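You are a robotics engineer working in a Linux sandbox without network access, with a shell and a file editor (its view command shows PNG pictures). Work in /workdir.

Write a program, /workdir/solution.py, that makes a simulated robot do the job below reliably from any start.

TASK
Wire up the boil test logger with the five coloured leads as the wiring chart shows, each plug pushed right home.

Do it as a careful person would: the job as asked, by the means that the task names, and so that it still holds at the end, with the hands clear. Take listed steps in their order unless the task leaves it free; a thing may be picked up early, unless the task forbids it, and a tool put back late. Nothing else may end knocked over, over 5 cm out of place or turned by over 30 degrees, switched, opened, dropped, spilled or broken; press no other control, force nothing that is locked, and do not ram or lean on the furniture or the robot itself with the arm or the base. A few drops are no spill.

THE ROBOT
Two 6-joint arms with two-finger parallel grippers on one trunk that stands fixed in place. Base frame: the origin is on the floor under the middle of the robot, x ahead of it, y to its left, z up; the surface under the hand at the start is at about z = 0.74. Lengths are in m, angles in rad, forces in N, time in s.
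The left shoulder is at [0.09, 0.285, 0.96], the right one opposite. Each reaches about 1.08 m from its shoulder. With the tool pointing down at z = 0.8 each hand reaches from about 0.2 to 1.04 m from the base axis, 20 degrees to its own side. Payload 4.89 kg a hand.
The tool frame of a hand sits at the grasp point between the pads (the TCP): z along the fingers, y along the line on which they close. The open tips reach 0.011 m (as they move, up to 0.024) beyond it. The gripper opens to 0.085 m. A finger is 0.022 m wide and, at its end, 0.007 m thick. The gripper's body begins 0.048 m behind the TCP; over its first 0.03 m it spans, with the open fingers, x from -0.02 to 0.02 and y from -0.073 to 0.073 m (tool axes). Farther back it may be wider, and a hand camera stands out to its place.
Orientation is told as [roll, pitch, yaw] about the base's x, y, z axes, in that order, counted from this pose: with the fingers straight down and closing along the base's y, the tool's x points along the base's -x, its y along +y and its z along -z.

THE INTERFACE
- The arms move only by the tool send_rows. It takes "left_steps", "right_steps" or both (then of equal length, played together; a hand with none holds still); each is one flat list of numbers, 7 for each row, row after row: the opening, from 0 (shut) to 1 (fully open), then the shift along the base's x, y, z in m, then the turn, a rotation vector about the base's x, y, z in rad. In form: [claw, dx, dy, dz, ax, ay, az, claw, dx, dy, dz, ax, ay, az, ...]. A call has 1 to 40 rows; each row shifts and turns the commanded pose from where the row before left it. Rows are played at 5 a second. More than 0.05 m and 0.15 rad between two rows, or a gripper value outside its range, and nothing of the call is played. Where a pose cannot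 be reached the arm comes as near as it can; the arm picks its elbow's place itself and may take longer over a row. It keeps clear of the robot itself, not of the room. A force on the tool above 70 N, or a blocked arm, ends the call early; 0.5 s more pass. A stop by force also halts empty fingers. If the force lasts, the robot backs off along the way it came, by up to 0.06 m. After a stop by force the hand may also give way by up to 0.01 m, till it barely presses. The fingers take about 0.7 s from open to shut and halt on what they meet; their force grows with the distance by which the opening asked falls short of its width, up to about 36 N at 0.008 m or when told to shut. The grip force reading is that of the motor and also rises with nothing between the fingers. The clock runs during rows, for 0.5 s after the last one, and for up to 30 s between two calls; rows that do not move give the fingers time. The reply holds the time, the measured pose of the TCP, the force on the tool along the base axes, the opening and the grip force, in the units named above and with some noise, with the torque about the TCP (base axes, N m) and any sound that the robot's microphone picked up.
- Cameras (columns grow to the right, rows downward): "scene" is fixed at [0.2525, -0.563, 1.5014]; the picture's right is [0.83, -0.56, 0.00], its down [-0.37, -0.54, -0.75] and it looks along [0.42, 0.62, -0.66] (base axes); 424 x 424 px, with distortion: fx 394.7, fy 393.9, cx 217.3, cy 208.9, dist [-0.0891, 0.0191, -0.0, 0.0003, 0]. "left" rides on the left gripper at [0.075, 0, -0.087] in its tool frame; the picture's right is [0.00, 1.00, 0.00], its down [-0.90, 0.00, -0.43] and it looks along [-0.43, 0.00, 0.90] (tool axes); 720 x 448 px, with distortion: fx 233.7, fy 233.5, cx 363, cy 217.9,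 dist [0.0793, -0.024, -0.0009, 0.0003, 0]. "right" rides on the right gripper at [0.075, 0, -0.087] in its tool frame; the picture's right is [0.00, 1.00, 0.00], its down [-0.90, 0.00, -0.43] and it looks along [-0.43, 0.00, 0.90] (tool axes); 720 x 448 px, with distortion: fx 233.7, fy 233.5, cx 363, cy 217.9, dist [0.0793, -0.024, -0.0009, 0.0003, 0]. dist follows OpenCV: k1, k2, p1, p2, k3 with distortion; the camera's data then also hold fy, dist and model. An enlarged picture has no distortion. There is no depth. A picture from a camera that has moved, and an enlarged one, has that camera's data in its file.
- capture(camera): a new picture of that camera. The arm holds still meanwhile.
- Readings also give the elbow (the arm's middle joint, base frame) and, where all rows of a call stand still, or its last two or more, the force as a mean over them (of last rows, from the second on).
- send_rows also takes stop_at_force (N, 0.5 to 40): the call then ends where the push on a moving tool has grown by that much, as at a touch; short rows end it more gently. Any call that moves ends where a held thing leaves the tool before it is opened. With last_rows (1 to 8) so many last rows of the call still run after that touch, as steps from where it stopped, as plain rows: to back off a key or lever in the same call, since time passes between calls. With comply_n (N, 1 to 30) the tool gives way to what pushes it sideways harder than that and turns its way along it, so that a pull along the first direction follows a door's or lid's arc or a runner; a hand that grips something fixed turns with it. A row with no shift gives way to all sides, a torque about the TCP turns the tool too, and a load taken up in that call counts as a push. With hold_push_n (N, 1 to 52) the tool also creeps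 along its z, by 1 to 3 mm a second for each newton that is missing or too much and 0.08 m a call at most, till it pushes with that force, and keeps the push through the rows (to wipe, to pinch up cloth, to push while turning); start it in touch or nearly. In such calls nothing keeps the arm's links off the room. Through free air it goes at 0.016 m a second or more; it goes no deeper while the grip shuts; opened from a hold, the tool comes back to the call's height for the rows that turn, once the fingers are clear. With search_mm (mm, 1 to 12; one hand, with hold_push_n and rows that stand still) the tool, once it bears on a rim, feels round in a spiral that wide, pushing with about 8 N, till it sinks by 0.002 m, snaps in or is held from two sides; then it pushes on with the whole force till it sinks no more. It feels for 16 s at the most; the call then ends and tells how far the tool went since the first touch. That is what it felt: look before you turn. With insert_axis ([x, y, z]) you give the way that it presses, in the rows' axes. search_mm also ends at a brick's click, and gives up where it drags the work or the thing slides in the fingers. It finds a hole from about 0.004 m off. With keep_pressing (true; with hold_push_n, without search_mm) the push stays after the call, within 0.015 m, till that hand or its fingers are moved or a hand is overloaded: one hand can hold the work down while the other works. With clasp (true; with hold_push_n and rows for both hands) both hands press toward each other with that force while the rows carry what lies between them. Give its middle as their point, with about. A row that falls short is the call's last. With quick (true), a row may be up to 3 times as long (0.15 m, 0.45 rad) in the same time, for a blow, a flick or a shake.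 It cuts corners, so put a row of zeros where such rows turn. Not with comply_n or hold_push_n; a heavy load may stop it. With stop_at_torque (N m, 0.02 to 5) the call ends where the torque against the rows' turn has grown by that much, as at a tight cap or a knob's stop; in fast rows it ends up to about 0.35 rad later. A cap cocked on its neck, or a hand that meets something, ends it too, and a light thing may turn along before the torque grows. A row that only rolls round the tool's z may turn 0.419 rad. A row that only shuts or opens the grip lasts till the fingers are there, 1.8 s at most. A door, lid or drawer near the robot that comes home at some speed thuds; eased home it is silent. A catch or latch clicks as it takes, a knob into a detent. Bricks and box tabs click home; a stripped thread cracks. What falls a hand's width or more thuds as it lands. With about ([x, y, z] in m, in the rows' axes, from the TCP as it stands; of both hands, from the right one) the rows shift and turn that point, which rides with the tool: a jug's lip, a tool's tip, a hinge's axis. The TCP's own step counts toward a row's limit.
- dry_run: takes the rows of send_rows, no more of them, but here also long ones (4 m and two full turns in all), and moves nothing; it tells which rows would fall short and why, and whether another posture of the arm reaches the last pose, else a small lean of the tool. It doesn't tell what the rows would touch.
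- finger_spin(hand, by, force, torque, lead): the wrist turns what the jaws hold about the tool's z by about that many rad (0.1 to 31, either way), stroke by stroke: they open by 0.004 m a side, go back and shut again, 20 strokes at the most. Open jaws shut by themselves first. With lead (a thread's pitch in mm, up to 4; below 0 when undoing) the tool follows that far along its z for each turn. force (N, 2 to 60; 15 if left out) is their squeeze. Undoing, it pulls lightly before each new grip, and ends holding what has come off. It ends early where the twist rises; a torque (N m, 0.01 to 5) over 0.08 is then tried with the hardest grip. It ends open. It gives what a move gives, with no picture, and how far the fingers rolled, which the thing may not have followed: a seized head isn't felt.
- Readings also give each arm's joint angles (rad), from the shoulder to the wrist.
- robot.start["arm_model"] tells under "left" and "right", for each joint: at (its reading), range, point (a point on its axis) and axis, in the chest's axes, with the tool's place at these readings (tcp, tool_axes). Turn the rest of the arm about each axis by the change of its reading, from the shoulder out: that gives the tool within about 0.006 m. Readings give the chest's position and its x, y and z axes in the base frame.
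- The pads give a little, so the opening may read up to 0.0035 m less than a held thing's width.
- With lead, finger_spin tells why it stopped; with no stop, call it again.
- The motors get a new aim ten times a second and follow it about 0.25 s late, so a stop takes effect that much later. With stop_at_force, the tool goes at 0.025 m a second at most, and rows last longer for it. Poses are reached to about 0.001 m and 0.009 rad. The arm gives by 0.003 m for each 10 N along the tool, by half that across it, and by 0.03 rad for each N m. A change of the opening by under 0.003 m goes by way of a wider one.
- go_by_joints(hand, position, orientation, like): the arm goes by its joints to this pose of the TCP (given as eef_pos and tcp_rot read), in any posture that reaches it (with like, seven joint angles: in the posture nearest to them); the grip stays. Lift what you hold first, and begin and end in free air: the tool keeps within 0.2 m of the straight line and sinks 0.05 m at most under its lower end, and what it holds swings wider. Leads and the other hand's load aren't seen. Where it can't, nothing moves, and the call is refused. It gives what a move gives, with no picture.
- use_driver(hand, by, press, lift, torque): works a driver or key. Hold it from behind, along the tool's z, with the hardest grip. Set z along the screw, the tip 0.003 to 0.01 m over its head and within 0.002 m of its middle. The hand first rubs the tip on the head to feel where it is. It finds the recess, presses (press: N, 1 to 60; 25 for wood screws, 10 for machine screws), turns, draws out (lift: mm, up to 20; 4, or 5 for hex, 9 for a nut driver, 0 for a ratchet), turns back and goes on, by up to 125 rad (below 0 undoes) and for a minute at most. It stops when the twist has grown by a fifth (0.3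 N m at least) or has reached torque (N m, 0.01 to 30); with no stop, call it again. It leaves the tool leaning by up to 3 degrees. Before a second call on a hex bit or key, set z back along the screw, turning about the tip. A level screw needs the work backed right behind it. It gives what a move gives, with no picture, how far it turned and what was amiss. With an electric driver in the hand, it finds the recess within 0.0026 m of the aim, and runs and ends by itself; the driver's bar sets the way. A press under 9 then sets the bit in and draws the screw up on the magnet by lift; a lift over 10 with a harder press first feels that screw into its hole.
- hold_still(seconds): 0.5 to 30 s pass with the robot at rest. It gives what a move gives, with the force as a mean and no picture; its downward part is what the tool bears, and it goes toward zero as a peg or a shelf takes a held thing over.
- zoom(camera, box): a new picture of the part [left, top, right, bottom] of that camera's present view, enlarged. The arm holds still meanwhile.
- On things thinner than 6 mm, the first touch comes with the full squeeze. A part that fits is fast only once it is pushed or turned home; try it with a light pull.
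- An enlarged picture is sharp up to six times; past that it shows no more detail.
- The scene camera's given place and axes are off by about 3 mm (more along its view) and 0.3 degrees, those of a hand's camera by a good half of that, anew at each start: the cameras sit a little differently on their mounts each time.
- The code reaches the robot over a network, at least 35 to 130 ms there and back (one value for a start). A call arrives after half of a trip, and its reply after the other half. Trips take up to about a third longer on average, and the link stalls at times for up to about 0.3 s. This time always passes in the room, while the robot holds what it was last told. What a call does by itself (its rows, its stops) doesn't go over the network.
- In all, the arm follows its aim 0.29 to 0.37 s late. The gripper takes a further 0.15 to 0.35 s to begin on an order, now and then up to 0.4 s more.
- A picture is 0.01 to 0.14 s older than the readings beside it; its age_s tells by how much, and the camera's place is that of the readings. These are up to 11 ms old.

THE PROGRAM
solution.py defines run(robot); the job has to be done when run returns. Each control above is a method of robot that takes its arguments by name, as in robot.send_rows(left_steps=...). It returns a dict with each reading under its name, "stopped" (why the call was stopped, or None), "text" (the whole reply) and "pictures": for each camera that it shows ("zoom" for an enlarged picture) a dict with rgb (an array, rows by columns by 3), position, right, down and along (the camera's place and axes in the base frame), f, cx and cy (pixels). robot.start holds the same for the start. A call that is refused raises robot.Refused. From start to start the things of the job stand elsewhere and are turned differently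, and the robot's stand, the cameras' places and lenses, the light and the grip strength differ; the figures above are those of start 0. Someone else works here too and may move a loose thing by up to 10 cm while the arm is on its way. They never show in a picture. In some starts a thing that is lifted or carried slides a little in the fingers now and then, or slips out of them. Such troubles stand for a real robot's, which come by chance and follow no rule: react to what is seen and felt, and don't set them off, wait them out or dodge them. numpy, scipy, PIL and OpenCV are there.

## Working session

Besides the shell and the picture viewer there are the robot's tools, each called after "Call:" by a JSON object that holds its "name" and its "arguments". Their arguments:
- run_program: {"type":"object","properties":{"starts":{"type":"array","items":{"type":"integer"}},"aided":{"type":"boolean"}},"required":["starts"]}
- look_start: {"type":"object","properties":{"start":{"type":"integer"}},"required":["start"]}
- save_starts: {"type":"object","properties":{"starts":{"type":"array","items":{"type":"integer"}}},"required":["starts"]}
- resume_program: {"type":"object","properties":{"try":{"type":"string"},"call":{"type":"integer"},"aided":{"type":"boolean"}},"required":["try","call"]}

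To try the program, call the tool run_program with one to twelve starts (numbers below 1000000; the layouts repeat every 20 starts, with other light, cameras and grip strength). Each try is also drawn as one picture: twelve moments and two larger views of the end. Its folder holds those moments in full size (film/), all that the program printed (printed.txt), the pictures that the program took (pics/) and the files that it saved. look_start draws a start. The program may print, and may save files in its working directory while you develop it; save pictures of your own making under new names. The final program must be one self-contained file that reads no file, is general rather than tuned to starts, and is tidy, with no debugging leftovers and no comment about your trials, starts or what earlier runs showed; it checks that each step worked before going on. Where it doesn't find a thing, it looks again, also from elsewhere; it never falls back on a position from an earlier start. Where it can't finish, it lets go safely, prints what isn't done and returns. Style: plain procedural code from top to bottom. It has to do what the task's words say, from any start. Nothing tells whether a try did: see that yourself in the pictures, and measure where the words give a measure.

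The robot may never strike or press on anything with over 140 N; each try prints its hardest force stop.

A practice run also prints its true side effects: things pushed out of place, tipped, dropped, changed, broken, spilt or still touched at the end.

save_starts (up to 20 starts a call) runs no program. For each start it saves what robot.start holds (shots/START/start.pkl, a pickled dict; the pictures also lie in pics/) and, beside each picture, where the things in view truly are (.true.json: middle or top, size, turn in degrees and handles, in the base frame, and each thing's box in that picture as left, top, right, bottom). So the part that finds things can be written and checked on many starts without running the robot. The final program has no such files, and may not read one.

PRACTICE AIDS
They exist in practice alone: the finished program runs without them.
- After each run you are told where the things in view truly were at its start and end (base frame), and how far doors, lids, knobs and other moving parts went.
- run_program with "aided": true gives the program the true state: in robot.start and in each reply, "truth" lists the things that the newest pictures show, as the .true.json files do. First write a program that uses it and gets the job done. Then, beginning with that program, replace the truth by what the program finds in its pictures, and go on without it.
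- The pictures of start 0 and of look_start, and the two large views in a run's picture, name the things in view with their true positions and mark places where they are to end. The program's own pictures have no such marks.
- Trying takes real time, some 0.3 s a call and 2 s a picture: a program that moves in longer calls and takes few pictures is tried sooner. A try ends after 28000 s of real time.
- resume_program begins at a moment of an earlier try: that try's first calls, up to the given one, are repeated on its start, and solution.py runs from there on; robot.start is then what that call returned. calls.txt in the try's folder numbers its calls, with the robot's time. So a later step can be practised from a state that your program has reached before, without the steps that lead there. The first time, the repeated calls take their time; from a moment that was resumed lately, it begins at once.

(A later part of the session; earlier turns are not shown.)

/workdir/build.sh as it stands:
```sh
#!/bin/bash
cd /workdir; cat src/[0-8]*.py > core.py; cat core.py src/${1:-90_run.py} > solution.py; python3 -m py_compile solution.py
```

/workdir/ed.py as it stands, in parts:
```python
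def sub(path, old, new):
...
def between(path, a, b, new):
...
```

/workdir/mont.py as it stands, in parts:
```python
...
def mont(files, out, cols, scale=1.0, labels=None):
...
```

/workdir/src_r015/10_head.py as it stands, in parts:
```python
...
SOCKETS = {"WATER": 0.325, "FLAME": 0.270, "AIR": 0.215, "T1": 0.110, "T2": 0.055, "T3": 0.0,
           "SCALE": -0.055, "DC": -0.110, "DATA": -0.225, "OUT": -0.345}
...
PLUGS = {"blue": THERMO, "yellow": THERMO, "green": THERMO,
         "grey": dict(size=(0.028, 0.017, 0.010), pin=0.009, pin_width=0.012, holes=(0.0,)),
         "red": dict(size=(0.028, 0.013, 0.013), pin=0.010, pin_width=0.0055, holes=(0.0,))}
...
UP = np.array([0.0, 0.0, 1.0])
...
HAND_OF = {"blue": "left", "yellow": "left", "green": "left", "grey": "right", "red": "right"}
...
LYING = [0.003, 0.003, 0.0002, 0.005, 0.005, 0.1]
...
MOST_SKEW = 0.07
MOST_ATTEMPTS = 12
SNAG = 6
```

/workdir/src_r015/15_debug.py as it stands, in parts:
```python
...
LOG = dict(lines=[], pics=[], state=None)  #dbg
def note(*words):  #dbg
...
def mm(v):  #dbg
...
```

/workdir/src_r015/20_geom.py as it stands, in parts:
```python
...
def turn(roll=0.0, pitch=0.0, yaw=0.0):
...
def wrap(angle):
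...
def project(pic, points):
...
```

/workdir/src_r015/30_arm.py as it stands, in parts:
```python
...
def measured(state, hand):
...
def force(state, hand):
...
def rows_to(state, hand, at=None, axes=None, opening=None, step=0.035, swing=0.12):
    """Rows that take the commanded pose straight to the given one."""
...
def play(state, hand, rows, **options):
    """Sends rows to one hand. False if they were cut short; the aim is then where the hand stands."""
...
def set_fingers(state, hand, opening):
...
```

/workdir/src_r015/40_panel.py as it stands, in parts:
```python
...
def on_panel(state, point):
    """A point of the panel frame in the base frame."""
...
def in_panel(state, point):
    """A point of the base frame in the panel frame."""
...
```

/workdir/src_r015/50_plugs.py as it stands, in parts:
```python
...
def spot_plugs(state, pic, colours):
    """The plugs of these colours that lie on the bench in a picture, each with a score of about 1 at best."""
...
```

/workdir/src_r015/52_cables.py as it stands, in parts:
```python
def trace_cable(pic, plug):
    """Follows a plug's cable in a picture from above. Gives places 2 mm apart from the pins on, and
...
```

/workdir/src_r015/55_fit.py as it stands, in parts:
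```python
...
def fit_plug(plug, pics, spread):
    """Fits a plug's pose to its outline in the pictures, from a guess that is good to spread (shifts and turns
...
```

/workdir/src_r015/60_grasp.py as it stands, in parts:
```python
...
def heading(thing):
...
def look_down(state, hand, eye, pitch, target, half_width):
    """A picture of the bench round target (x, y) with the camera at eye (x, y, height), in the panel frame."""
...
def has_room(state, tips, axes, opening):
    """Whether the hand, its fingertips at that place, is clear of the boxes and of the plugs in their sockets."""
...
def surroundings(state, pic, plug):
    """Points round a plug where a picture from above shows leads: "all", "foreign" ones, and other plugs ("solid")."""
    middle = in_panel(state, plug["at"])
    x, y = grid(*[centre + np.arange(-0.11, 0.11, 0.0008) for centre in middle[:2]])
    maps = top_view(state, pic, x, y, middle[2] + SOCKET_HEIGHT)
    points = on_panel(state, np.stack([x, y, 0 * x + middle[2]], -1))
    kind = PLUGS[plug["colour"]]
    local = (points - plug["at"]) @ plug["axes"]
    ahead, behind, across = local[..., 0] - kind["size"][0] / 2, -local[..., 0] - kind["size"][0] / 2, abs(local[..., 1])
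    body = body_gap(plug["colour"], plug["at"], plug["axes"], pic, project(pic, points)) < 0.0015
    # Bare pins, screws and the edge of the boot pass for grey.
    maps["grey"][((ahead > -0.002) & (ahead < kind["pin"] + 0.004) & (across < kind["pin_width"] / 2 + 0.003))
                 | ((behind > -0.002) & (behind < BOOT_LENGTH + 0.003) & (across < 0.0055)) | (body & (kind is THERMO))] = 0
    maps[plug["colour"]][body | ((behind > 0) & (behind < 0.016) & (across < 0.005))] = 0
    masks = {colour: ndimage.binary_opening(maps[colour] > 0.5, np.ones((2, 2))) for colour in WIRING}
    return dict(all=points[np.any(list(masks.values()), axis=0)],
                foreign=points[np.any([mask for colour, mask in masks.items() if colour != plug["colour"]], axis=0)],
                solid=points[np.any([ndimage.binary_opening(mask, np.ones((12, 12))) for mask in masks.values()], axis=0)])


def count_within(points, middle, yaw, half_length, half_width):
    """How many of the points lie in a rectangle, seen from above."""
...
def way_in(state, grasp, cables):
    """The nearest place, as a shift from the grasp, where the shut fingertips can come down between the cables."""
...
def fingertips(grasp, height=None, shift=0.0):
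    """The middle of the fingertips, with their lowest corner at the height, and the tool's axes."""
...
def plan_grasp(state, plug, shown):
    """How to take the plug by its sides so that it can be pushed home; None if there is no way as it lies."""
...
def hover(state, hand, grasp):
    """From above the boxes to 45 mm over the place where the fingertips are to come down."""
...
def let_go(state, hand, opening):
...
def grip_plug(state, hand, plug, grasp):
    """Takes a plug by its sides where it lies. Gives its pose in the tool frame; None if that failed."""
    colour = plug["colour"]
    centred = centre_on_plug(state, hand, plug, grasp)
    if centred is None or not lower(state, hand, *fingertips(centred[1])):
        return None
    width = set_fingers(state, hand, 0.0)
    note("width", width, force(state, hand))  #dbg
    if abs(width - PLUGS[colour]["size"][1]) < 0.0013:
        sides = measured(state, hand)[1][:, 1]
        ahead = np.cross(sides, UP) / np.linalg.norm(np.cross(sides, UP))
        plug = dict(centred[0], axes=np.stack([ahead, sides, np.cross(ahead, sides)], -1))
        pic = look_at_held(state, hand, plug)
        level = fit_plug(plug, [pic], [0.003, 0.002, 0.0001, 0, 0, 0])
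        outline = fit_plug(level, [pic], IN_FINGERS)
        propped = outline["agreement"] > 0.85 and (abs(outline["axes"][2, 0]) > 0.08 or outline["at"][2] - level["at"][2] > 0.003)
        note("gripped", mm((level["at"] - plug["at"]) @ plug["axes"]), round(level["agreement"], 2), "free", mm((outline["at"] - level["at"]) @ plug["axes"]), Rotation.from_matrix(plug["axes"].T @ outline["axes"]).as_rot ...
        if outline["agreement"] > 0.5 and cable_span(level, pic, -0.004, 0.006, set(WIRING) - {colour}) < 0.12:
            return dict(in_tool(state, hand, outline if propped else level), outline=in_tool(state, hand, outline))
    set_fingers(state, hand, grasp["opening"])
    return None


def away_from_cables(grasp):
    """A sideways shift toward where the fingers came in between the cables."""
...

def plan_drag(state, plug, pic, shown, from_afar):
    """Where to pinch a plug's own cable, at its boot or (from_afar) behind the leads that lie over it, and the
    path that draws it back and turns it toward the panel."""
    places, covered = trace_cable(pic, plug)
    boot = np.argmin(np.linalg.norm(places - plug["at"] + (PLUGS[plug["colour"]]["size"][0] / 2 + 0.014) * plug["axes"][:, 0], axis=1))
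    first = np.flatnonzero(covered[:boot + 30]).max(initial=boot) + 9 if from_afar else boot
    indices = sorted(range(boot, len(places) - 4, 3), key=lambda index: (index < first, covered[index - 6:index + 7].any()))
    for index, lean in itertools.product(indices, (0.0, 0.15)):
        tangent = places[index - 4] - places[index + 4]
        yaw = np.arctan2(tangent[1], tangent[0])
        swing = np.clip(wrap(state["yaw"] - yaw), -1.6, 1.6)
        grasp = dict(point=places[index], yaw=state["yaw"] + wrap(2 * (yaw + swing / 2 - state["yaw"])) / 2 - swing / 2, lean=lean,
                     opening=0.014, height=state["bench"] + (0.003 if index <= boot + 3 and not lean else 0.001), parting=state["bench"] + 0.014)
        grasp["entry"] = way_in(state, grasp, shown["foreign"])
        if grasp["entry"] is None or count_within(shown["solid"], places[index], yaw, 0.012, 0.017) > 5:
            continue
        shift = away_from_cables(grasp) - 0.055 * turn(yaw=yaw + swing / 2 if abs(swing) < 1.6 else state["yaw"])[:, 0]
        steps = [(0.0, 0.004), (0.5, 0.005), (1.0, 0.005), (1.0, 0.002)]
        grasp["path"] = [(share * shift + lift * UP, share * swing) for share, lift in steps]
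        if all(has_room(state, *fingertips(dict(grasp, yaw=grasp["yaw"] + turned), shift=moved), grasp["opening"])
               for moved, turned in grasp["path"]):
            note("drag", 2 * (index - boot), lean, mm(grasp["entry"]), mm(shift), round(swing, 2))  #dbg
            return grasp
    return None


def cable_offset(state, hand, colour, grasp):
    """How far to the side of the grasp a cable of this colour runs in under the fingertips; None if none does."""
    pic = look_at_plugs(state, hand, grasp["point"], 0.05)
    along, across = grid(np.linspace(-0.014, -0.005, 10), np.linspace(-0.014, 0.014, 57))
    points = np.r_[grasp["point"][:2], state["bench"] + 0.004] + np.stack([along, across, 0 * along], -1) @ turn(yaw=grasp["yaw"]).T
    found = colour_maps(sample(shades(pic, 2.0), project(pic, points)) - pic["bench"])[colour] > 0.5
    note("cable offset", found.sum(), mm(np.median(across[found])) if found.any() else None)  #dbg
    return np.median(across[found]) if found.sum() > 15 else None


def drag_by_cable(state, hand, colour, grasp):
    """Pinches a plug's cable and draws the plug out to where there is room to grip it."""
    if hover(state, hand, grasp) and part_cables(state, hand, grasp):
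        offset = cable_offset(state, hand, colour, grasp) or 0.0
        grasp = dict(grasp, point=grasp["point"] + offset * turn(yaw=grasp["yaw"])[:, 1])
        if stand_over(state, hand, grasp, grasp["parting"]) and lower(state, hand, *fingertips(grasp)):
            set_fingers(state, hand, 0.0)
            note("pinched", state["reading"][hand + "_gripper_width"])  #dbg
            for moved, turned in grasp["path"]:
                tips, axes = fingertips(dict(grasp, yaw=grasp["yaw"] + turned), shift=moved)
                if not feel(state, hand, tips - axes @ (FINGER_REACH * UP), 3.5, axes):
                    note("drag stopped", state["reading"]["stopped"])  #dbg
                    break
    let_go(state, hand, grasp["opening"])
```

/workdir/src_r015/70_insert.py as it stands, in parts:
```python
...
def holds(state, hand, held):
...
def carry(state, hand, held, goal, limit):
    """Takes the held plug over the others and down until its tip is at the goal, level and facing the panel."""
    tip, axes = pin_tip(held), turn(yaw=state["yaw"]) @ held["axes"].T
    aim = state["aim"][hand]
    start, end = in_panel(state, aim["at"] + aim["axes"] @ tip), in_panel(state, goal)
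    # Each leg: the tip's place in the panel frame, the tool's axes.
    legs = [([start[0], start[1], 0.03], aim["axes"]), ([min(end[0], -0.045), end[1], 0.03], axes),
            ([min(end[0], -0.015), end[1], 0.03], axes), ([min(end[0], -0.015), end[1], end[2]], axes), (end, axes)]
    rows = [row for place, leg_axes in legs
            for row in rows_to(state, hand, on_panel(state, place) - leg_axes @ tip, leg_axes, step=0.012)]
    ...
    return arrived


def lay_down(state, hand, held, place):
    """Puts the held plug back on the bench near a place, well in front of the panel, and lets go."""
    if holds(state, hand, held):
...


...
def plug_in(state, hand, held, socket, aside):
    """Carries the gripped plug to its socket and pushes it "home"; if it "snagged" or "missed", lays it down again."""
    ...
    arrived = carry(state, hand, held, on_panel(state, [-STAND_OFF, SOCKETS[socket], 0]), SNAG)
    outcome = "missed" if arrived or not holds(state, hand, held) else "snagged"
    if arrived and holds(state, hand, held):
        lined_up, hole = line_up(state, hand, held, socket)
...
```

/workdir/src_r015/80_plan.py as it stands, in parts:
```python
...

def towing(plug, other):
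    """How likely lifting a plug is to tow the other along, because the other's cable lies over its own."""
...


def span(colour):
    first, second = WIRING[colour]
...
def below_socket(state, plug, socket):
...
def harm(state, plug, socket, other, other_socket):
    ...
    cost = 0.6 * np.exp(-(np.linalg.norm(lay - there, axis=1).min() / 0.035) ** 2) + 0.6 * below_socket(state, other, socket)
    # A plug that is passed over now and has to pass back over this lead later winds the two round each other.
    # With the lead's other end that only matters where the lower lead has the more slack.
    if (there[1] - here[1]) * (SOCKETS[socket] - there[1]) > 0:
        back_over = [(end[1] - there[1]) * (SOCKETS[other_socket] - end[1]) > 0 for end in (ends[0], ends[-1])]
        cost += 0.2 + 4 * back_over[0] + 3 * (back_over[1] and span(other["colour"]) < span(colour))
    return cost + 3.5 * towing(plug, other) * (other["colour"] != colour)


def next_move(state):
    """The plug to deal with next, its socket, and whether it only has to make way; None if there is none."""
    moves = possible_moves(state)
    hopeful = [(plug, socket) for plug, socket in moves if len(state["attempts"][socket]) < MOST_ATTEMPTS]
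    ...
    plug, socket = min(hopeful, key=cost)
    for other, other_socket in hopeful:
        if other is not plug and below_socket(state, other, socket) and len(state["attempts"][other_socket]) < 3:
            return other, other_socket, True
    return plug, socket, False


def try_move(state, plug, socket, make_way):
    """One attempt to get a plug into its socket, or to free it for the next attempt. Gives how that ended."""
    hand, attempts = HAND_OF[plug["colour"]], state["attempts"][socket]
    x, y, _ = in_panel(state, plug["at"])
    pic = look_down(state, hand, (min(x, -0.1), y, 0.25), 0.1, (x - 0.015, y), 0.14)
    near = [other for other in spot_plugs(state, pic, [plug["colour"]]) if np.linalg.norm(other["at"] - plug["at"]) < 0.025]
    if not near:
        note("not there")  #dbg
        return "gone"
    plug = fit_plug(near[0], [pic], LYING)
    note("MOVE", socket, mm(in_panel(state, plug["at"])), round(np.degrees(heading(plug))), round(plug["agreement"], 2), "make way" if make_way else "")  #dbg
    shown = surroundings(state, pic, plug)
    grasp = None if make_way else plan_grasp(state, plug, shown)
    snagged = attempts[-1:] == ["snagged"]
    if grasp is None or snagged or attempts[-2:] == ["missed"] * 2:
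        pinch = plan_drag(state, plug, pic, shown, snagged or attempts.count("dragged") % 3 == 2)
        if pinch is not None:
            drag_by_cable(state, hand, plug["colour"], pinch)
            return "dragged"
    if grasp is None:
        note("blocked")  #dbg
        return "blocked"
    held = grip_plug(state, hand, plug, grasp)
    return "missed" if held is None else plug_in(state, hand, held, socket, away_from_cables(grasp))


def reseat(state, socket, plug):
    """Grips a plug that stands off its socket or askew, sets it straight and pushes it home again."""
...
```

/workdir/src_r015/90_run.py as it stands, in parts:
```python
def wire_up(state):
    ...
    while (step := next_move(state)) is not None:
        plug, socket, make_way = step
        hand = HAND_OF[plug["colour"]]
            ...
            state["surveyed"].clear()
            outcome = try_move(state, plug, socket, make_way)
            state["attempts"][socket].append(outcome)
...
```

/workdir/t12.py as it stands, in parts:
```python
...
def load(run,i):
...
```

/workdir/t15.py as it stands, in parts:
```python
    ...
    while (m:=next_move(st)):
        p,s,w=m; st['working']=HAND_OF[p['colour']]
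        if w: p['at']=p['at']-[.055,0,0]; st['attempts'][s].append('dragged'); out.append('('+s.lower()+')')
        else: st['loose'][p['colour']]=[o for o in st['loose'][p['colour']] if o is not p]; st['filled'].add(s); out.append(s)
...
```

```bash
cd /workdir && cat > e1.py <<'E'
from ed import *
P='src/80_plan.py'
between(P,'def towing(','def span(','''def crossings(plug, other):
    """Where another lead lies over a plug's cable: the distances from the pins along the plug's and along the other's."""
    apart = np.linalg.norm((plug["cable"][:, None] - other["cable"])[..., :2], axis=-1)
    under, over = np.nonzero((apart < 0.008) & plug["covered"][:, None] & (other["colour"] != plug["colour"]))
    return 0.002 * under, 0.002 * over


def passes_over(state, plug, socket, other, margin=0.0):
    here, there = in_panel(state, plug["at"])[1], in_panel(state, other["at"])[1]
    return min(here, SOCKETS[socket] - margin) < there < max(here, SOCKETS[socket] + margin)


def twist(state, plug, socket, other):
    """How far from its pins a plug's cable runs under a lead that it has to pass over, which would twist the two; else 0."""
    under, _ = crossings(plug, other)
    return under.min() if len(under) and passes_over(state, plug, socket, other, 0.03) else 0.0


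''')
between(P,'    # A plug that is passed over now','def next_move','''    # A plug that is passed over now and has to pass back over this lead later winds the two round each other.
    # With the lead's other end that only matters where the lower lead has the more slack.
    if passes_over(state, plug, socket, other):
        back_over = [(end[1] - there[1]) * (SOCKETS[other_socket] - end[1]) > 0 for end in (ends[0], ends[-1])]
        cost += 0.2 + 4 * back_over[0] + 3 * (back_over[1] and span(other["colour"]) < span(colour))
    under, over = crossings(plug, other)
    towing = np.exp(-under / 0.24 - over / 0.18).max(initial=0.0)
    return cost + 3.5 * towing + 4 * (twist(state, plug, socket, other) > NEAR_PLUG)


''')
sub(P,'''    """The plug to deal with next, its socket, and whether it only has to make way; None if there is none."""''',
'''    """The plug to deal with next, its socket, and whether it is to go "in", "aside" or "out from under" another lead."""''')
between(P,'''    for other, other_socket in hopeful:
        if other is not plug and below''','def reseat','''    for other, other_socket in hopeful:
        if other is not plug and below_socket(state, other, socket) and len(state["attempts"][other_socket]) < 3:
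            return other, other_socket, "aside"
    if len(state["attempts"][socket]) < 2 and any(0 < twist(state, plug, socket, other) <= NEAR_PLUG for other, _ in moves):
        return plug, socket, "out from under"
    return plug, socket, "in"


def try_move(state, plug, socket, way):
    """One attempt to get a plug into its socket, or to free it for the next attempt. Gives how that ended."""
    hand, attempts = HAND_OF[plug["colour"]], state["attempts"][socket]
    x, y, _ = in_panel(state, plug["at"])
    pic = look_down(state, hand, (min(x, -0.1), y, 0.25), 0.1, (x - 0.015, y), 0.14)
    near = [other for other in spot_plugs(state, pic, [plug["colour"]]) if np.linalg.norm(other["at"] - plug["at"]) < 0.025]
    if not near:
        note("not there")  #dbg
        return "gone"
    plug = fit_plug(near[0], [pic], LYING)
    note("MOVE", socket, mm(in_panel(state, plug["at"])), round(np.degrees(heading(plug))), round(plug["agreement"], 2), way)  #dbg
    grasp = plan_grasp(state, plug, surroundings(state, pic, plug)) if way == "in" else None
    snagged = attempts[-1:] == ["snagged"]
    if grasp is None or snagged or attempts[-2:] == ["missed"] * 2:
        from_afar = snagged or way == "out from under" or attempts.count("dragged") % 3 > 0
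        if drag_by_cable(state, hand, plug, from_afar):
            return "dragged"
    if grasp is None:
        note("blocked")  #dbg
        return "blocked"
    held = grip_plug(state, hand, plug, grasp)
    return "missed" if held is None else plug_in(state, hand, held, socket, away_from_cables(grasp))


''')
sub('src/90_run.py','plug, socket, make_way = step','plug, socket, way = step')
sub('src/90_run.py','try_move(state, plug, socket, make_way)','try_move(state, plug, socket, way)')
sub('src/10_head.py','MOST_ATTEMPTS = 12\n','MOST_ATTEMPTS = 16\nNEAR_PLUG = 0.09\n')
G='src/60_grasp.py'
sub(G,'np.arange(-0.11, 0.11, 0.0008)','np.arange(-0.17, 0.17, 0.0008)')
sub(G,'if abs(width - PLUGS[colour]["size"][1]) < 0.0013:','if -0.0013 < width - PLUGS[colour]["size"][1] < 0.00065:')
between(G,'def plan_drag(','def cable_offset','''def plan_drag(state, plug, pic, from_afar):
    """Where to pinch a plug's own cable, at its boot or (from_afar) behind the leads that lie over it, and the
    path that draws it back and turns it toward the panel."""
    shown = surroundings(state, pic, plug)
    places, covered = trace_cable(pic, plug)
    boot = np.argmin(np.linalg.norm(places - plug["at"] + (PLUGS[plug["colour"]]["size"][0] / 2 + 0.014) * plug["axes"][:, 0], axis=1))
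    first = np.flatnonzero(covered[:boot + 25]).max(initial=boot - 9) + 9

    def awkwardness(index):
        crowded = (np.linalg.norm((shown["foreign"] - places[index])[:, :2], axis=1) < 0.013).sum() > 4
        return from_afar and crowded, from_afar and index < first, covered[index - 6:index + 7].any()

    for index, lean in itertools.product(sorted(range(boot, len(places) - 4, 3), key=awkwardness), (0.0, 0.15)):
        tangent = places[index - 4] - places[index + 4]
        yaw = np.arctan2(tangent[1], tangent[0])
        swing = np.clip(wrap(state["yaw"] - yaw), -1.6, 1.6) * (index < boot + 15)
        grasp = dict(point=places[index], yaw=state["yaw"] + wrap(2 * (yaw + swing / 2 - state["yaw"])) / 2 - swing / 2, lean=lean,
                     opening=0.014, height=state["bench"] + (0.003 if index <= boot + 3 and not lean else 0.001), parting=state["bench"] + 0.014)
        grasp["entry"] = way_in(state, grasp, shown["foreign"])
        if grasp["entry"] is None or count_within(shown["solid"], places[index], yaw, 0.012, 0.017) > 5:
            continue
        shift = away_from_cables(grasp) - 0.055 * turn(yaw=yaw + swing / 2 if abs(swing) < 1.6 else state["yaw"])[:, 0]
        steps = [(0.0, 0.004), (0.5, 0.005), (1.0, 0.005), (1.0, 0.002)]
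        grasp["path"] = [(share * shift + lift * UP, share * swing) for share, lift in steps]
        if all(has_room(state, *fingertips(dict(grasp, yaw=grasp["yaw"] + turned), shift=moved), grasp["opening"])
               for moved, turned in grasp["path"]):
            note("drag", "afar" if from_afar else "near", 2 * (index - boot), lean, mm(grasp["entry"]), mm(shift), round(swing, 2))  #dbg
            return grasp
    return None


''')
between(G,'def drag_by_cable(','''    if hover(state, hand, grasp) and part_cables''','''def drag_by_cable(state, hand, plug, from_afar):
    """Pinches a plug's cable and draws the plug out to where there is room to grip it. False if there is no way to."""
    x, y, _ = in_panel(state, plug["at"] - 0.06 * plug["axes"][:, 0])
    grasp = plan_drag(state, plug, look_down(state, hand, (min(x, -0.1), y, 0.25), 0.1, (x, y), 0.18), from_afar)
    if grasp is None:
        return False
''')
sub(G,'cable_offset(state, hand, colour, grasp) or 0.0','cable_offset(state, hand, plug["colour"], grasp) or 0.0')
sub(G,'''                    break
    let_go(state, hand, grasp["opening"])
''','''                    break
    let_go(state, hand, grasp["opening"])
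    return True
''')
I='src/70_insert.py'
between(I,'''    rows = [row for place, leg_axes in legs''','def lay_down','''    for part in (legs[:1], legs[1:]):
        if not holds(state, hand, held):
            return False
        rows = [row for place, leg_axes in part
                for row in rows_to(state, hand, on_panel(state, place) - leg_axes @ tip, leg_axes, step=0.012)]
        if len(part) > 1 and limit == SNAG and test_drop(state, hand, rows):  #dbg
            return False  #dbg
        if not play(state, hand, rows, stop_at_force=limit):
            note("carry", state["reading"]["stopped"], state["reading"][hand + "_gripper_width"], force(state, hand))  #dbg
            return False
    return holds(state, hand, held)


''')
sub(I,'''    outcome = "missed" if arrived or not holds(state, hand, held) else "snagged"
    if arrived and holds(state, hand, held):''','''    outcome = "snagged" if holds(state, hand, held) and not arrived else "missed"
    if arrived:''')
open('src/15_debug.py','a').write('''DROPS = 0.0  #dbg
def test_drop(state, hand, rows):  #dbg
    rng = LOG.setdefault("rng", np.random.default_rng(int(abs(state["robot"].start["left_eef_pos"][0]) * 1e4) + 7))  #dbg
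    if rng.random() >= DROPS:  #dbg
        return False  #dbg
    play(state, hand, rows[:rng.integers(1, len(rows))], stop_at_force=SNAG)  #dbg
    at, axes = measured(state, hand); state["aim"][hand].update(at=at, axes=axes)  #dbg
    set_fingers(state, hand, 0.04)  #dbg
    note("TEST DROP", mm(in_panel(state, at)))  #dbg
    return True  #dbg
''')
E
python3 e1.py && ./build.sh && sed -i "s/p,s,w=m;/p,s,w=m; w=w!='in';/; s/p\['at'\]=p\['at'\]-\[.055,0,0\];/p['at']=p['at']-[.055,0,0]; p['covered'][:]=False;/" t15.py && python3 t15.py 016_start164 016_start171
cat > t14.py <<'E'
# offline drag plan overlay: run:p:colour:afar
from t12 import *
ims=[]
for a in sys.argv[1:]:
    run,i,col,afar=a.split(':'); st,p=load(run,int(i)); print(a)
    f=min(spot_plugs(st,p,[col]),key=lambda f:abs(project(p,f['at'])[0]-360)); plug=fit_plug(f,[p],LYING)
    g=plan_drag(st,plug,p,int(afar)); im=p['rgb'][:,:,::-1].copy()
    pl,cov=trace_cable(p,plug)
    for u,c in zip(project(p,pl),cov): cv2.circle(im,tuple(u.astype(int).tolist()),1,(0,0,255) if c else (255,255,255),-1)
    if g:
        for s in (0*UP,g['entry'],g['path'][-1][0]):
            cv2.polylines(im,[project(p,g['point']+s+np.array([[-.011,-.007,0],[.011,-.007,0],[.011,.007,0],[-.011,.007,0]])@turn(yaw=g['yaw']).T).astype(np.int32)],True,(0,255,255),1)
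    ims.append(im)
mont(ims,'v/a.png',3,0.62)
E
python3 t14.py 016_start171:51:green:1 016_start164:73:yellow:1 016_start164:100:yellow:1
```

```text
4 SCALE OUT T3 DATA DC T2 WATER FLAME T1 AIR
11 SCALE OUT T3 T1 DATA DC T2 WATER FLAME AIR
016_start171:51:green:1
    drag afar 42 0.0 [-2.5, -1.7, 0.0] [-45.4, -31.1, 0.0] -0.0
016_start164:73:yellow:1
    drag afar 108 0.0 [-2.8, -1.1, 0.0] [-51.5, -19.3, 0.0] -0.0
016_start164:100:yellow:1
    drag afar 72 0.0 [-1.8, -3.9, 0.0] [-48.4, -27.5, -0.0] -0.0
```

View /workdir/v/a.png

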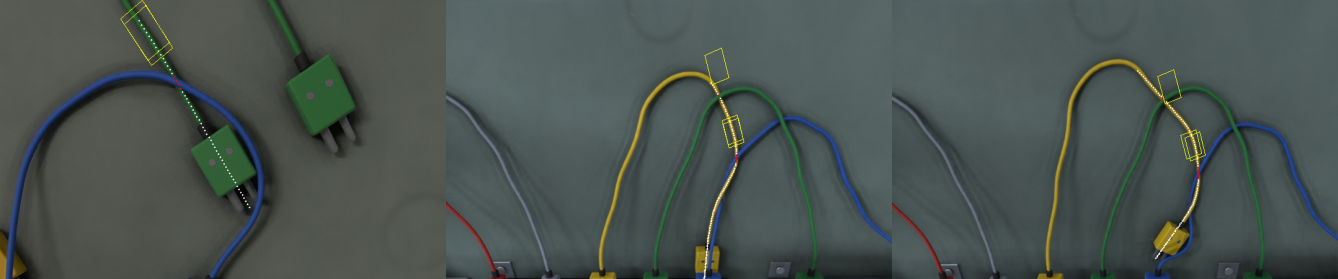

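```bash
cd /workdir && sed -i 's/^DROPS = 0.0 /DROPS = 0.3 /' src/15_debug.py && ./build.sh; grep -n "^DROPS" solution.py
```

```text
72:DROPS = 0.3  #dbg
```

Call:
{"name": "run_program", "arguments": {"starts": [180,181,183,184,185,190,191,192,196,199]}}

```text
start 180: the program ran to its end; ended at 2708 s after 1643 calls; force stops 0; side effects: none; picture: runs/017_start180/film.png
truly, at the start (base frame, m): green lead middle [0.463, 0.368, 0.743]; green plug middle [0.586, 0.357, 0.746], turned -109.0 degrees; green plug middle [0.566, 0.301, 0.746], turned -109.0 degrees; blue lead middle [0.532, 0.269, 0.743]; blue plug middle [0.657, 0.249, 0.746], turned -120.0 degrees; blue plug middle [0.627, 0.197, 0.746], turned -120.0 degrees; yellow lead middle [0.567, 0.018, 0.744]; yellow plug middle [0.66, 0.1, 0.746], turned -64.0 degrees; yellow plug middle [0.686, 0.046, 0.746], turned -63.0 degrees; grey lead middle [0.489, -0.065, 0.743]; grey plug middle [0.604, -0.03, 0.745], turned -88.0 degrees; grey plug middle [0.608, -0.085, 0.745], turned -86.0 degrees; red lead middle [0.537, -0.165, 0.743]; red plug middle [0.654, -0.137, 0.746], turned -91.0 degrees; red plug middle [0.653, -0.197, 0.746], turned -91.0 degrees
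truly, at the end (base frame, m): green lead middle [0.62, 0.22, 0.756]; green plug middle [0.728, 0.295, 0.78], turned -90.0 degrees; green plug middle [0.728, 0.135, 0.78], turned -90.0 degrees; blue lead middle [0.623, 0.291, 0.759]; blue plug middle [0.728, 0.405, 0.78], turned -90.0 degrees; blue plug middle [0.728, 0.19, 0.78], turned -90.0 degrees; yellow lead middle [0.666, 0.203, 0.768]; yellow plug middle [0.728, 0.35, 0.78], turned -90.0 degrees; yellow plug middle [0.725, 0.081, 0.78], turned -92.0 degrees; grey lead middle [0.702, 0.006, 0.762]; grey plug middle [0.676, 0.129, 0.751], turned 110.0 degrees; grey plug middle [0.727, -0.145, 0.78], turned -90.0 degrees; red lead middle [0.627, -0.141, 0.761]; red plug middle [0.727, -0.03, 0.78], turned -90.0 degrees; red plug middle [0.727, -0.265, 0.78], turned -89.0 degrees
Not done: no plug is right home in T3, SCALE.
{'WATER': 'mh', 'FLAME': 'mmdmh', 'T2': 'mmdh', 'T3': 'mmdh', 'SCALE': 'mddddddddddmbbbb', 'DC': 'dmhdh', 'DATA': 'mmdmmdhh'}

start 181: the program ran to its end; ended at 1277 s after 753 calls; force stops 0; side effects: none; picture: runs/017_start181/film.png
truly, at the start (base frame, m): green lead middle [0.639, 0.431, 0.743]; green plug middle [0.763, 0.441, 0.746], turned -100.0 degrees; green plug middle [0.752, 0.381, 0.746], turned -100.0 degrees; blue lead middle [0.55, 0.105, 0.743]; blue plug middle [0.665, 0.148, 0.746], turned -83.0 degrees; blue plug middle [0.672, 0.089, 0.746], turned -83.0 degrees; yellow lead middle [0.635, 0.052, 0.747]; yellow plug middle [0.749, 0.089, 0.746], turned -84.0 degrees; yellow plug middle [0.756, 0.029, 0.746], turned -84.0 degrees; grey lead middle [0.619, -0.035, 0.742]; grey plug middle [0.738, -0.011, 0.745], turned -93.0 degrees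; grey plug middle [0.735, -0.071, 0.745], turned -93.0 degrees; red lead middle [0.599, -0.205, 0.743]; red plug middle [0.717, -0.178, 0.746], turned -91.0 degrees; red plug middle [0.716, -0.238, 0.746], turned -91.0 degrees
truly, at the end (base frame, m): green lead middle [0.716, 0.219, 0.758]; green plug middle [0.828, 0.295, 0.78], turned -90.0 degrees; green plug middle [0.828, 0.135, 0.78], turned -90.0 degrees; blue lead middle [0.723, 0.301, 0.76]; blue plug middle [0.828, 0.405, 0.78], turned -90.0 degrees; blue plug middle [0.828, 0.19, 0.78], turned -90.0 degrees; yellow lead middle [0.731, 0.218, 0.767]; yellow plug middle [0.828, 0.35, 0.78], turned -90.0 degrees; yellow plug middle [0.828, 0.08, 0.78], turned -90.0 degrees; grey lead middle [0.717, -0.058, 0.759]; grey plug middle [0.827, 0.025, 0.78], turned -90.0 degrees; grey plug middle [0.827, -0.145, 0.78], turned -90.0 degrees; red lead middle [0.726, -0.149, 0.761]; red plug middle [0.827, -0.03, 0.78], turned -90.0 degrees; red plug middle [0.827, -0.265, 0.78], turned -90.0 degrees
{'SCALE': 'mmdmdh', 'DC': 'mmdh', 'DATA': 'mmdmmdh'}

start 183: the program ran to its end; ended at 951 s after 562 calls; force stops 0; side effects: none; picture: runs/017_start183/film.png
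truly, at the start (base frame, m): green lead middle [0.525, 0.362, 0.743]; green plug middle [0.649, 0.37, 0.746], turned -100.0 degrees; green plug middle [0.638, 0.311, 0.746], turned -100.0 degrees; blue lead middle [0.501, 0.18, 0.743]; blue plug middle [0.602, 0.25, 0.746], turned -69.0 degrees; blue plug middle [0.623, 0.194, 0.746], turned -69.0 degrees; yellow lead middle [0.562, 0.057, 0.743]; yellow plug middle [0.674, 0.109, 0.746], turned -79.0 degrees; yellow plug middle [0.685, 0.05, 0.746], turned -79.0 degrees; grey lead middle [0.577, -0.09, 0.742]; grey plug middle [0.677, -0.103, 0.745], turned -88.0 degrees; grey plug middle [0.679, -0.163, 0.745], turned -88.0 degrees; red lead middle [0.467, -0.174, 0.743]; red plug middle [0.574, -0.118, 0.746], turned -76.0 degrees; red plug middle [0.588, -0.176, 0.746], turned -76.0 degrees
truly, at the end (base frame, m): green lead middle [0.615, 0.217, 0.758]; green plug middle [0.728, 0.295, 0.78], turned -90.0 degrees; green plug middle [0.728, 0.135, 0.78], turned -90.0 degrees; blue lead middle [0.622, 0.294, 0.76]; blue plug middle [0.728, 0.19, 0.78], turned -90.0 degrees; yellow lead middle [0.632, 0.215, 0.765]; yellow plug middle [0.728, 0.35, 0.78], turned -90.0 degrees; yellow plug middle [0.728, 0.08, 0.78], turned -90.0 degrees; grey lead middle [0.625, -0.036, 0.76]; grey plug middle [0.726, 0.025, 0.78], turned -90.0 degrees; grey plug middle [0.727, -0.145, 0.78], turned -90.0 degrees; red lead middle [0.626, -0.148, 0.76]; red plug middle [0.727, -0.03, 0.78], turned -90.0 degrees; red plug middle [0.727, -0.265, 0.78], turned -90.0 degrees
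{'T1': 'mh', 'T3': 'mh', 'SCALE': 'mmdh', 'DC': 'mdh'}

start 184: the program ran to its end; ended at 858 s after 494 calls; force stops 0; side effects: none; picture: runs/017_start184/film.png
truly, at the start (base frame, m): green lead middle [0.621, 0.367, 0.743]; green plug middle [0.736, 0.414, 0.746], turned -82.0 degrees; green plug middle [0.744, 0.354, 0.746], turned -82.0 degrees; blue lead middle [0.601, 0.167, 0.744]; blue plug middle [0.685, 0.256, 0.746], turned -59.0 degrees; blue plug middle [0.719, 0.206, 0.746], turned -59.0 degrees; yellow lead middle [0.59, 0.129, 0.743]; yellow plug middle [0.713, 0.137, 0.747], turned -96.0 degrees; yellow plug middle [0.702, 0.079, 0.746], turned -99.0 degrees; grey lead middle [0.59, -0.134, 0.742]; grey plug middle [0.685, -0.059, 0.745], turned -66.0 degrees; grey plug middle [0.709, -0.114, 0.745], turned -66.0 degrees; red lead middle [0.606, -0.269, 0.743]; red plug middle [0.717, -0.221, 0.746], turned -81.0 degrees; red plug middle [0.727, -0.28, 0.746], turned -81.0 degrees
truly, at the end (base frame, m): green lead middle [0.666, 0.171, 0.759]; green plug middle [0.778, 0.245, 0.78], turned -90.0 degrees; green plug middle [0.778, 0.085, 0.78], turned -90.0 degrees; blue lead middle [0.673, 0.244, 0.759]; blue plug middle [0.778, 0.355, 0.78], turned -90.0 degrees; blue plug middle [0.778, 0.14, 0.78], turned -90.0 degrees; yellow lead middle [0.683, 0.163, 0.761]; yellow plug middle [0.778, 0.3, 0.78], turned -90.0 degrees; yellow plug middle [0.778, 0.03, 0.78], turned -90.0 degrees; grey lead middle [0.667, -0.11, 0.759]; grey plug middle [0.776, -0.025, 0.78], turned -90.0 degrees; grey plug middle [0.776, -0.195, 0.78], turned -90.0 degrees; red lead middle [0.676, -0.198, 0.761]; red plug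 middle [0.777, -0.08, 0.78], turned -90.0 degrees; red plug middle [0.777, -0.315, 0.78], turned -90.0 degrees
{'WATER': 'mh', 'AIR': 'mdh', 'DC': 'mh'}

start 185: the program ran to its end; ended at 1886 s after 1175 calls; force stops 0; side effects: none; picture: runs/017_start185/film.png
truly, at the start (base frame, m): green lead middle [0.577, 0.338, 0.743]; green plug middle [0.7, 0.344, 0.746], turned -101.0 degrees; green plug middle [0.688, 0.285, 0.746], turned -101.0 degrees; blue lead middle [0.552, 0.142, 0.744]; blue plug middle [0.657, 0.217, 0.746], turned -68.0 degrees; blue plug middle [0.669, 0.158, 0.746], turned -68.0 degrees; yellow lead middle [0.562, 0.061, 0.743]; yellow plug middle [0.684, 0.067, 0.746], turned -100.0 degrees; yellow plug middle [0.674, 0.007, 0.746], turned -103.0 degrees; grey lead middle [0.563, -0.095, 0.742]; grey plug middle [0.683, -0.083, 0.745], turned -99.0 degrees; grey plug middle [0.674, -0.143, 0.745], turned -99.0 degrees; red lead middle [0.548, -0.229, 0.743]; red plug middle [0.669, -0.225, 0.746], turned -102.0 degrees; red plug middle [0.656, -0.284, 0.746], turned -102.0 degrees
truly, at the end (base frame, m): green lead middle [0.665, 0.17, 0.759]; green plug middle [0.778, 0.245, 0.78], turned -90.0 degrees; green plug middle [0.778, 0.085, 0.78], turned -90.0 degrees; blue lead middle [0.663, 0.225, 0.752]; blue plug middle [0.759, 0.351, 0.746], turned -60.0 degrees; blue plug middle [0.778, 0.14, 0.78], turned -90.0 degrees; yellow lead middle [0.671, 0.187, 0.754]; yellow plug middle [0.778, 0.3, 0.78], turned -90.0 degrees; yellow plug middle [0.759, 0.035, 0.746], turned -131.0 degrees; grey lead middle [0.667, -0.11, 0.759]; grey plug middle [0.776, -0.025, 0.78], turned -90.0 degrees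; grey plug middle [0.776, -0.195, 0.78], turned -90.0 degrees; red lead middle [0.676, -0.198, 0.761]; red plug middle [0.777, -0.08, 0.78], turned -90.0 degrees; red plug middle [0.777, -0.315, 0.78], turned -90.0 degrees
Not done: no plug is right home in WATER, T3.
{'WATER': 'mddddddddddddddd', 'T3': 'mmdddddddddddddd', 'DC': 'mdmdh'}

start 190: the program ran to its end; ended at 1053 s after 620 calls; force stops 0; side effects: none; picture: runs/017_start190/film.png
truly, at the start (base frame, m): green lead middle [0.631, 0.253, 0.743]; green plug middle [0.716, 0.342, 0.746], turned -56.0 degrees; green plug middle [0.748, 0.291, 0.746], turned -56.0 degrees; blue lead middle [0.586, 0.147, 0.744]; blue plug middle [0.702, 0.189, 0.746], turned -78.0 degrees; blue plug middle [0.707, 0.139, 0.746], turned -89.0 degrees; yellow lead middle [0.607, 0.067, 0.743]; yellow plug middle [0.73, 0.054, 0.746], turned -110.0 degrees; yellow plug middle [0.71, -0.002, 0.746], turned -110.0 degrees; grey lead middle [0.58, -0.058, 0.742]; grey plug middle [0.701, -0.057, 0.745], turned -104.0 degrees; grey plug middle [0.687, -0.115, 0.745], turned -104.0 degrees; red lead middle [0.62, -0.223, 0.743]; red plug middle [0.734, -0.181, 0.746], turned -84.0 degrees; red plug middle [0.74, -0.241, 0.746], turned -84.0 degrees
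truly, at the end (base frame, m): green lead middle [0.715, 0.169, 0.759]; green plug middle [0.828, 0.245, 0.78], turned -90.0 degrees; green plug middle [0.828, 0.085, 0.78], turned -90.0 degrees; blue lead middle [0.722, 0.246, 0.761]; blue plug middle [0.828, 0.355, 0.78], turned -90.0 degrees; blue plug middle [0.828, 0.14, 0.78], turned -90.0 degrees; yellow lead middle [0.848, 0.322, 0.825]; yellow plug middle [0.828, 0.3, 0.78], turned -90.0 degrees; yellow plug middle [0.903, 0.466, 0.755], turned -11.0 degrees; grey lead middle [0.717, -0.108, 0.76]; grey plug middle [0.826, -0.025, 0.78], turned -90.0 degrees; grey plug middle [0.826, -0.195, 0.78], turned -90.0 degrees; red lead middle [0.726, -0.198, 0.76]; red plug middle [0.827, -0.08, 0.78], turned -90.0 degrees; red plug middle [0.827, -0.315, 0.78], turned -90.0 degrees
Not done: no plug is right home in T3.
{'T2': 'mmdh'}

start 191: the program ran to its end; ended at 786 s after 467 calls; force stops 0; side effects: none; picture: runs/017_start191/film.png
truly, at the start (base frame, m): green lead middle [0.495, 0.231, 0.743]; green plug middle [0.58, 0.321, 0.746], turned -58.0 degrees; green plug middle [0.612, 0.27, 0.746], turned -58.0 degrees; blue lead middle [0.577, 0.253, 0.747]; blue plug middle [0.7, 0.246, 0.746], turned -112.0 degrees; blue plug middle [0.678, 0.191, 0.746], turned -112.0 degrees; yellow lead middle [0.55, 0.081, 0.743]; yellow plug middle [0.665, 0.124, 0.746], turned -83.0 degrees; yellow plug middle [0.672, 0.065, 0.746], turned -83.0 degrees; grey lead middle [0.611, -0.025, 0.742]; grey plug middle [0.728, -0.056, 0.745], turned -119.0 degrees; grey plug middle [0.699, -0.108, 0.745], turned -119.0 degrees; red lead middle [0.579, -0.25, 0.743]; red plug middle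 [0.682, -0.186, 0.746], turned -72.0 degrees; red plug middle [0.7, -0.243, 0.746], turned -72.0 degrees; spool of solder middle [0.89, 0.5, 0.754], turned -138.0 degrees
truly, at the end (base frame, m): green lead middle [0.665, 0.166, 0.759]; green plug middle [0.778, 0.245, 0.78], turned -90.0 degrees; green plug middle [0.778, 0.085, 0.78], turned -90.0 degrees; blue lead middle [0.674, 0.246, 0.759]; blue plug middle [0.778, 0.355, 0.78], turned -90.0 degrees; blue plug middle [0.778, 0.14, 0.78], turned -90.0 degrees; yellow lead middle [0.683, 0.165, 0.762]; yellow plug middle [0.778, 0.3, 0.78], turned -90.0 degrees; yellow plug middle [0.778, 0.03, 0.78], turned -90.0 degrees; grey lead middle [0.667, -0.108, 0.76]; grey plug middle [0.776, -0.025, 0.78], turned -90.0 degrees; grey plug middle [0.777, -0.195, 0.78], turned -90.0 degrees; red lead middle [0.676, -0.199, 0.761]; red plug middle [0.777, -0.08, 0.78], turned -90.0 degrees; red plug middle [0.777, -0.315, 0.78], turned -90.0 degrees
{'FLAME': 'mh', 'T2': 'dh', 'DATA': 'mh'}

start 192: the program ran to its end; ended at 700 s after 413 calls; force stops 0; side effects: none; picture: runs/017_start192/film.png
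truly, at the start (base frame, m): green lead middle [0.609, 0.321, 0.743]; green plug middle [0.72, 0.374, 0.746], turned -79.0 degrees; green plug middle [0.732, 0.316, 0.746], turned -79.0 degrees; blue lead middle [0.579, 0.164, 0.743]; blue plug middle [0.677, 0.239, 0.746], turned -67.0 degrees; blue plug middle [0.701, 0.184, 0.746], turned -67.0 degrees; yellow lead middle [0.54, 0.018, 0.743]; yellow plug middle [0.653, 0.068, 0.746], turned -80.0 degrees; yellow plug middle [0.663, 0.009, 0.746], turned -80.0 degrees; grey lead middle [0.611, -0.103, 0.742]; grey plug middle [0.707, -0.065, 0.745], turned -59.0 degrees; grey plug middle [0.737, -0.116, 0.745], turned -59.0 degrees; red lead middle [0.475, -0.137, 0.743]; red plug middle [0.597, -0.134, 0.746], turned -103.0 degrees; red plug middle [0.583, -0.192, 0.746], turned -103.0 degrees
truly, at the end (base frame, m): green lead middle [0.666, 0.22, 0.758]; green plug middle [0.778, 0.295, 0.78], turned -90.0 degrees; green plug middle [0.778, 0.135, 0.78], turned -90.0 degrees; blue lead middle [0.672, 0.294, 0.76]; blue plug middle [0.778, 0.405, 0.78], turned -90.0 degrees; blue plug middle [0.778, 0.19, 0.78], turned -90.0 degrees; yellow lead middle [0.681, 0.216, 0.765]; yellow plug middle [0.778, 0.35, 0.78], turned -90.0 degrees; yellow plug middle [0.778, 0.08, 0.78], turned -90.0 degrees; grey lead middle [0.671, -0.041, 0.759]; grey plug middle [0.777, 0.025, 0.78], turned -90.0 degrees; grey plug middle [0.776, -0.145, 0.78], turned -90.0 degrees; red lead middle [0.676, -0.148, 0.76]; red plug middle [0.777, -0.03, 0.78], turned -90.0 degrees; red plug middle [0.777, -0.265, 0.78], turned -90.0 degrees
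{'SCALE': 'mh'}

start 196: the program ran to its end; ended at 2322 s after 1333 calls; force stops 0; side effects: none; picture: runs/017_start196/film.png
truly, at the start (base frame, m): green lead middle [0.585, 0.238, 0.743]; green plug middle [0.667, 0.331, 0.746], turned -55.0 degrees; green plug middle [0.701, 0.282, 0.746], turned -55.0 degrees; blue lead middle [0.525, 0.126, 0.743]; blue plug middle [0.631, 0.19, 0.746], turned -73.0 degrees; blue plug middle [0.649, 0.132, 0.746], turned -73.0 degrees; yellow lead middle [0.608, 0.053, 0.743]; yellow plug middle [0.731, 0.056, 0.746], turned -102.0 degrees; yellow plug middle [0.718, -0.002, 0.746], turned -102.0 degrees; grey lead middle [0.583, -0.106, 0.742]; grey plug middle [0.697, -0.065, 0.745], turned -84.0 degrees; grey plug middle [0.703, -0.124, 0.745], turned -84.0 degrees; red lead middle [0.562, -0.294, 0.743]; red plug middle [0.669, -0.237, 0.746], turned -77.0 degrees; red plug middle [0.683, -0.296, 0.746], turned -77.0 degrees
truly, at the end (base frame, m): green lead middle [0.674, 0.192, 0.767]; green plug middle [0.778, 0.245, 0.78], turned -90.0 degrees; green plug middle [0.774, 0.085, 0.78], turned 90.0 degrees; blue lead middle [0.677, 0.235, 0.76]; blue plug middle [0.778, 0.355, 0.78], turned -90.0 degrees; blue plug middle [0.778, 0.14, 0.78], turned -90.0 degrees; yellow lead middle [0.681, 0.163, 0.762]; yellow plug middle [0.778, 0.299, 0.78], turned -88.0 degrees; yellow plug middle [0.777, 0.031, 0.78], turned -93.0 degrees; grey lead middle [0.667, -0.114, 0.759]; grey plug middle [0.777, -0.025, 0.78], turned -90.0 degrees; grey plug middle [0.776, -0.195, 0.78], turned -90.0 degrees; red lead middle [0.676, -0.197, 0.761]; red plug middle [0.777, -0.08, 0.78],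 turned -90.0 degrees; red plug middle [0.777, -0.315, 0.78], turned -90.0 degrees
Not done: no plug is right home in T2.
{'WATER': 'mmdmddmh', 'FLAME': 'dh', 'T1': 'mmdmmddmh', 'T2': 'mmdm', 'SCALE': 'mddddmmdmmdh'}

start 199: the program ran to its end; ended at 979 s after 577 calls; force stops 0; side effects: none; picture: runs/017_start199/film.png
truly, at the start (base frame, m): green lead middle [0.532, 0.394, 0.743]; green plug middle [0.655, 0.384, 0.746], turned -109.0 degrees; green plug middle [0.636, 0.327, 0.746], turned -109.0 degrees; blue lead middle [0.483, 0.177, 0.743]; blue plug middle [0.605, 0.159, 0.746], turned -112.0 degrees; blue plug middle [0.582, 0.104, 0.746], turned -112.0 degrees; yellow lead middle [0.539, 0.07, 0.743]; yellow plug middle [0.661, 0.095, 0.746], turned -78.0 degrees; yellow plug middle [0.656, 0.041, 0.746], turned -91.0 degrees; grey lead middle [0.5, -0.023, 0.742]; grey plug middle [0.617, -0.035, 0.745], turned -106.0 degrees; grey plug middle [0.602, -0.091, 0.745], turned -112.0 degrees; red lead middle [0.512, -0.258, 0.743]; red plug middle [0.625, -0.214, 0.746], turned -83.0 degrees; red plug middle [0.632, -0.274, 0.746], turned -83.0 degrees
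truly, at the end (base frame, m): green lead middle [0.616, 0.169, 0.76]; green plug middle [0.728, 0.245, 0.78], turned -90.0 degrees; green plug middle [0.728, 0.085, 0.78], turned -90.0 degrees; blue lead middle [0.623, 0.243, 0.759]; blue plug middle [0.728, 0.355, 0.78], turned -90.0 degrees; blue plug middle [0.728, 0.14, 0.78], turned -90.0 degrees; yellow lead middle [0.632, 0.164, 0.764]; yellow plug middle [0.728, 0.3, 0.78], turned -90.0 degrees; yellow plug middle [0.728, 0.03, 0.78], turned -90.0 degrees; grey lead middle [0.617, -0.109, 0.76]; grey plug middle [0.726, -0.025, 0.78], turned -90.0 degrees; grey plug middle [0.727, -0.195, 0.78], turned -90.0 degrees; red lead middle [0.626, -0.198, 0.761]; red plug middle [0.727, -0.08, 0.78], turned -90.0 degrees; red plug middle [0.727, -0.315, 0.78], turned -90.0 degrees
{'T1': 'mddh', 'T3': 'mmdmh'}
```

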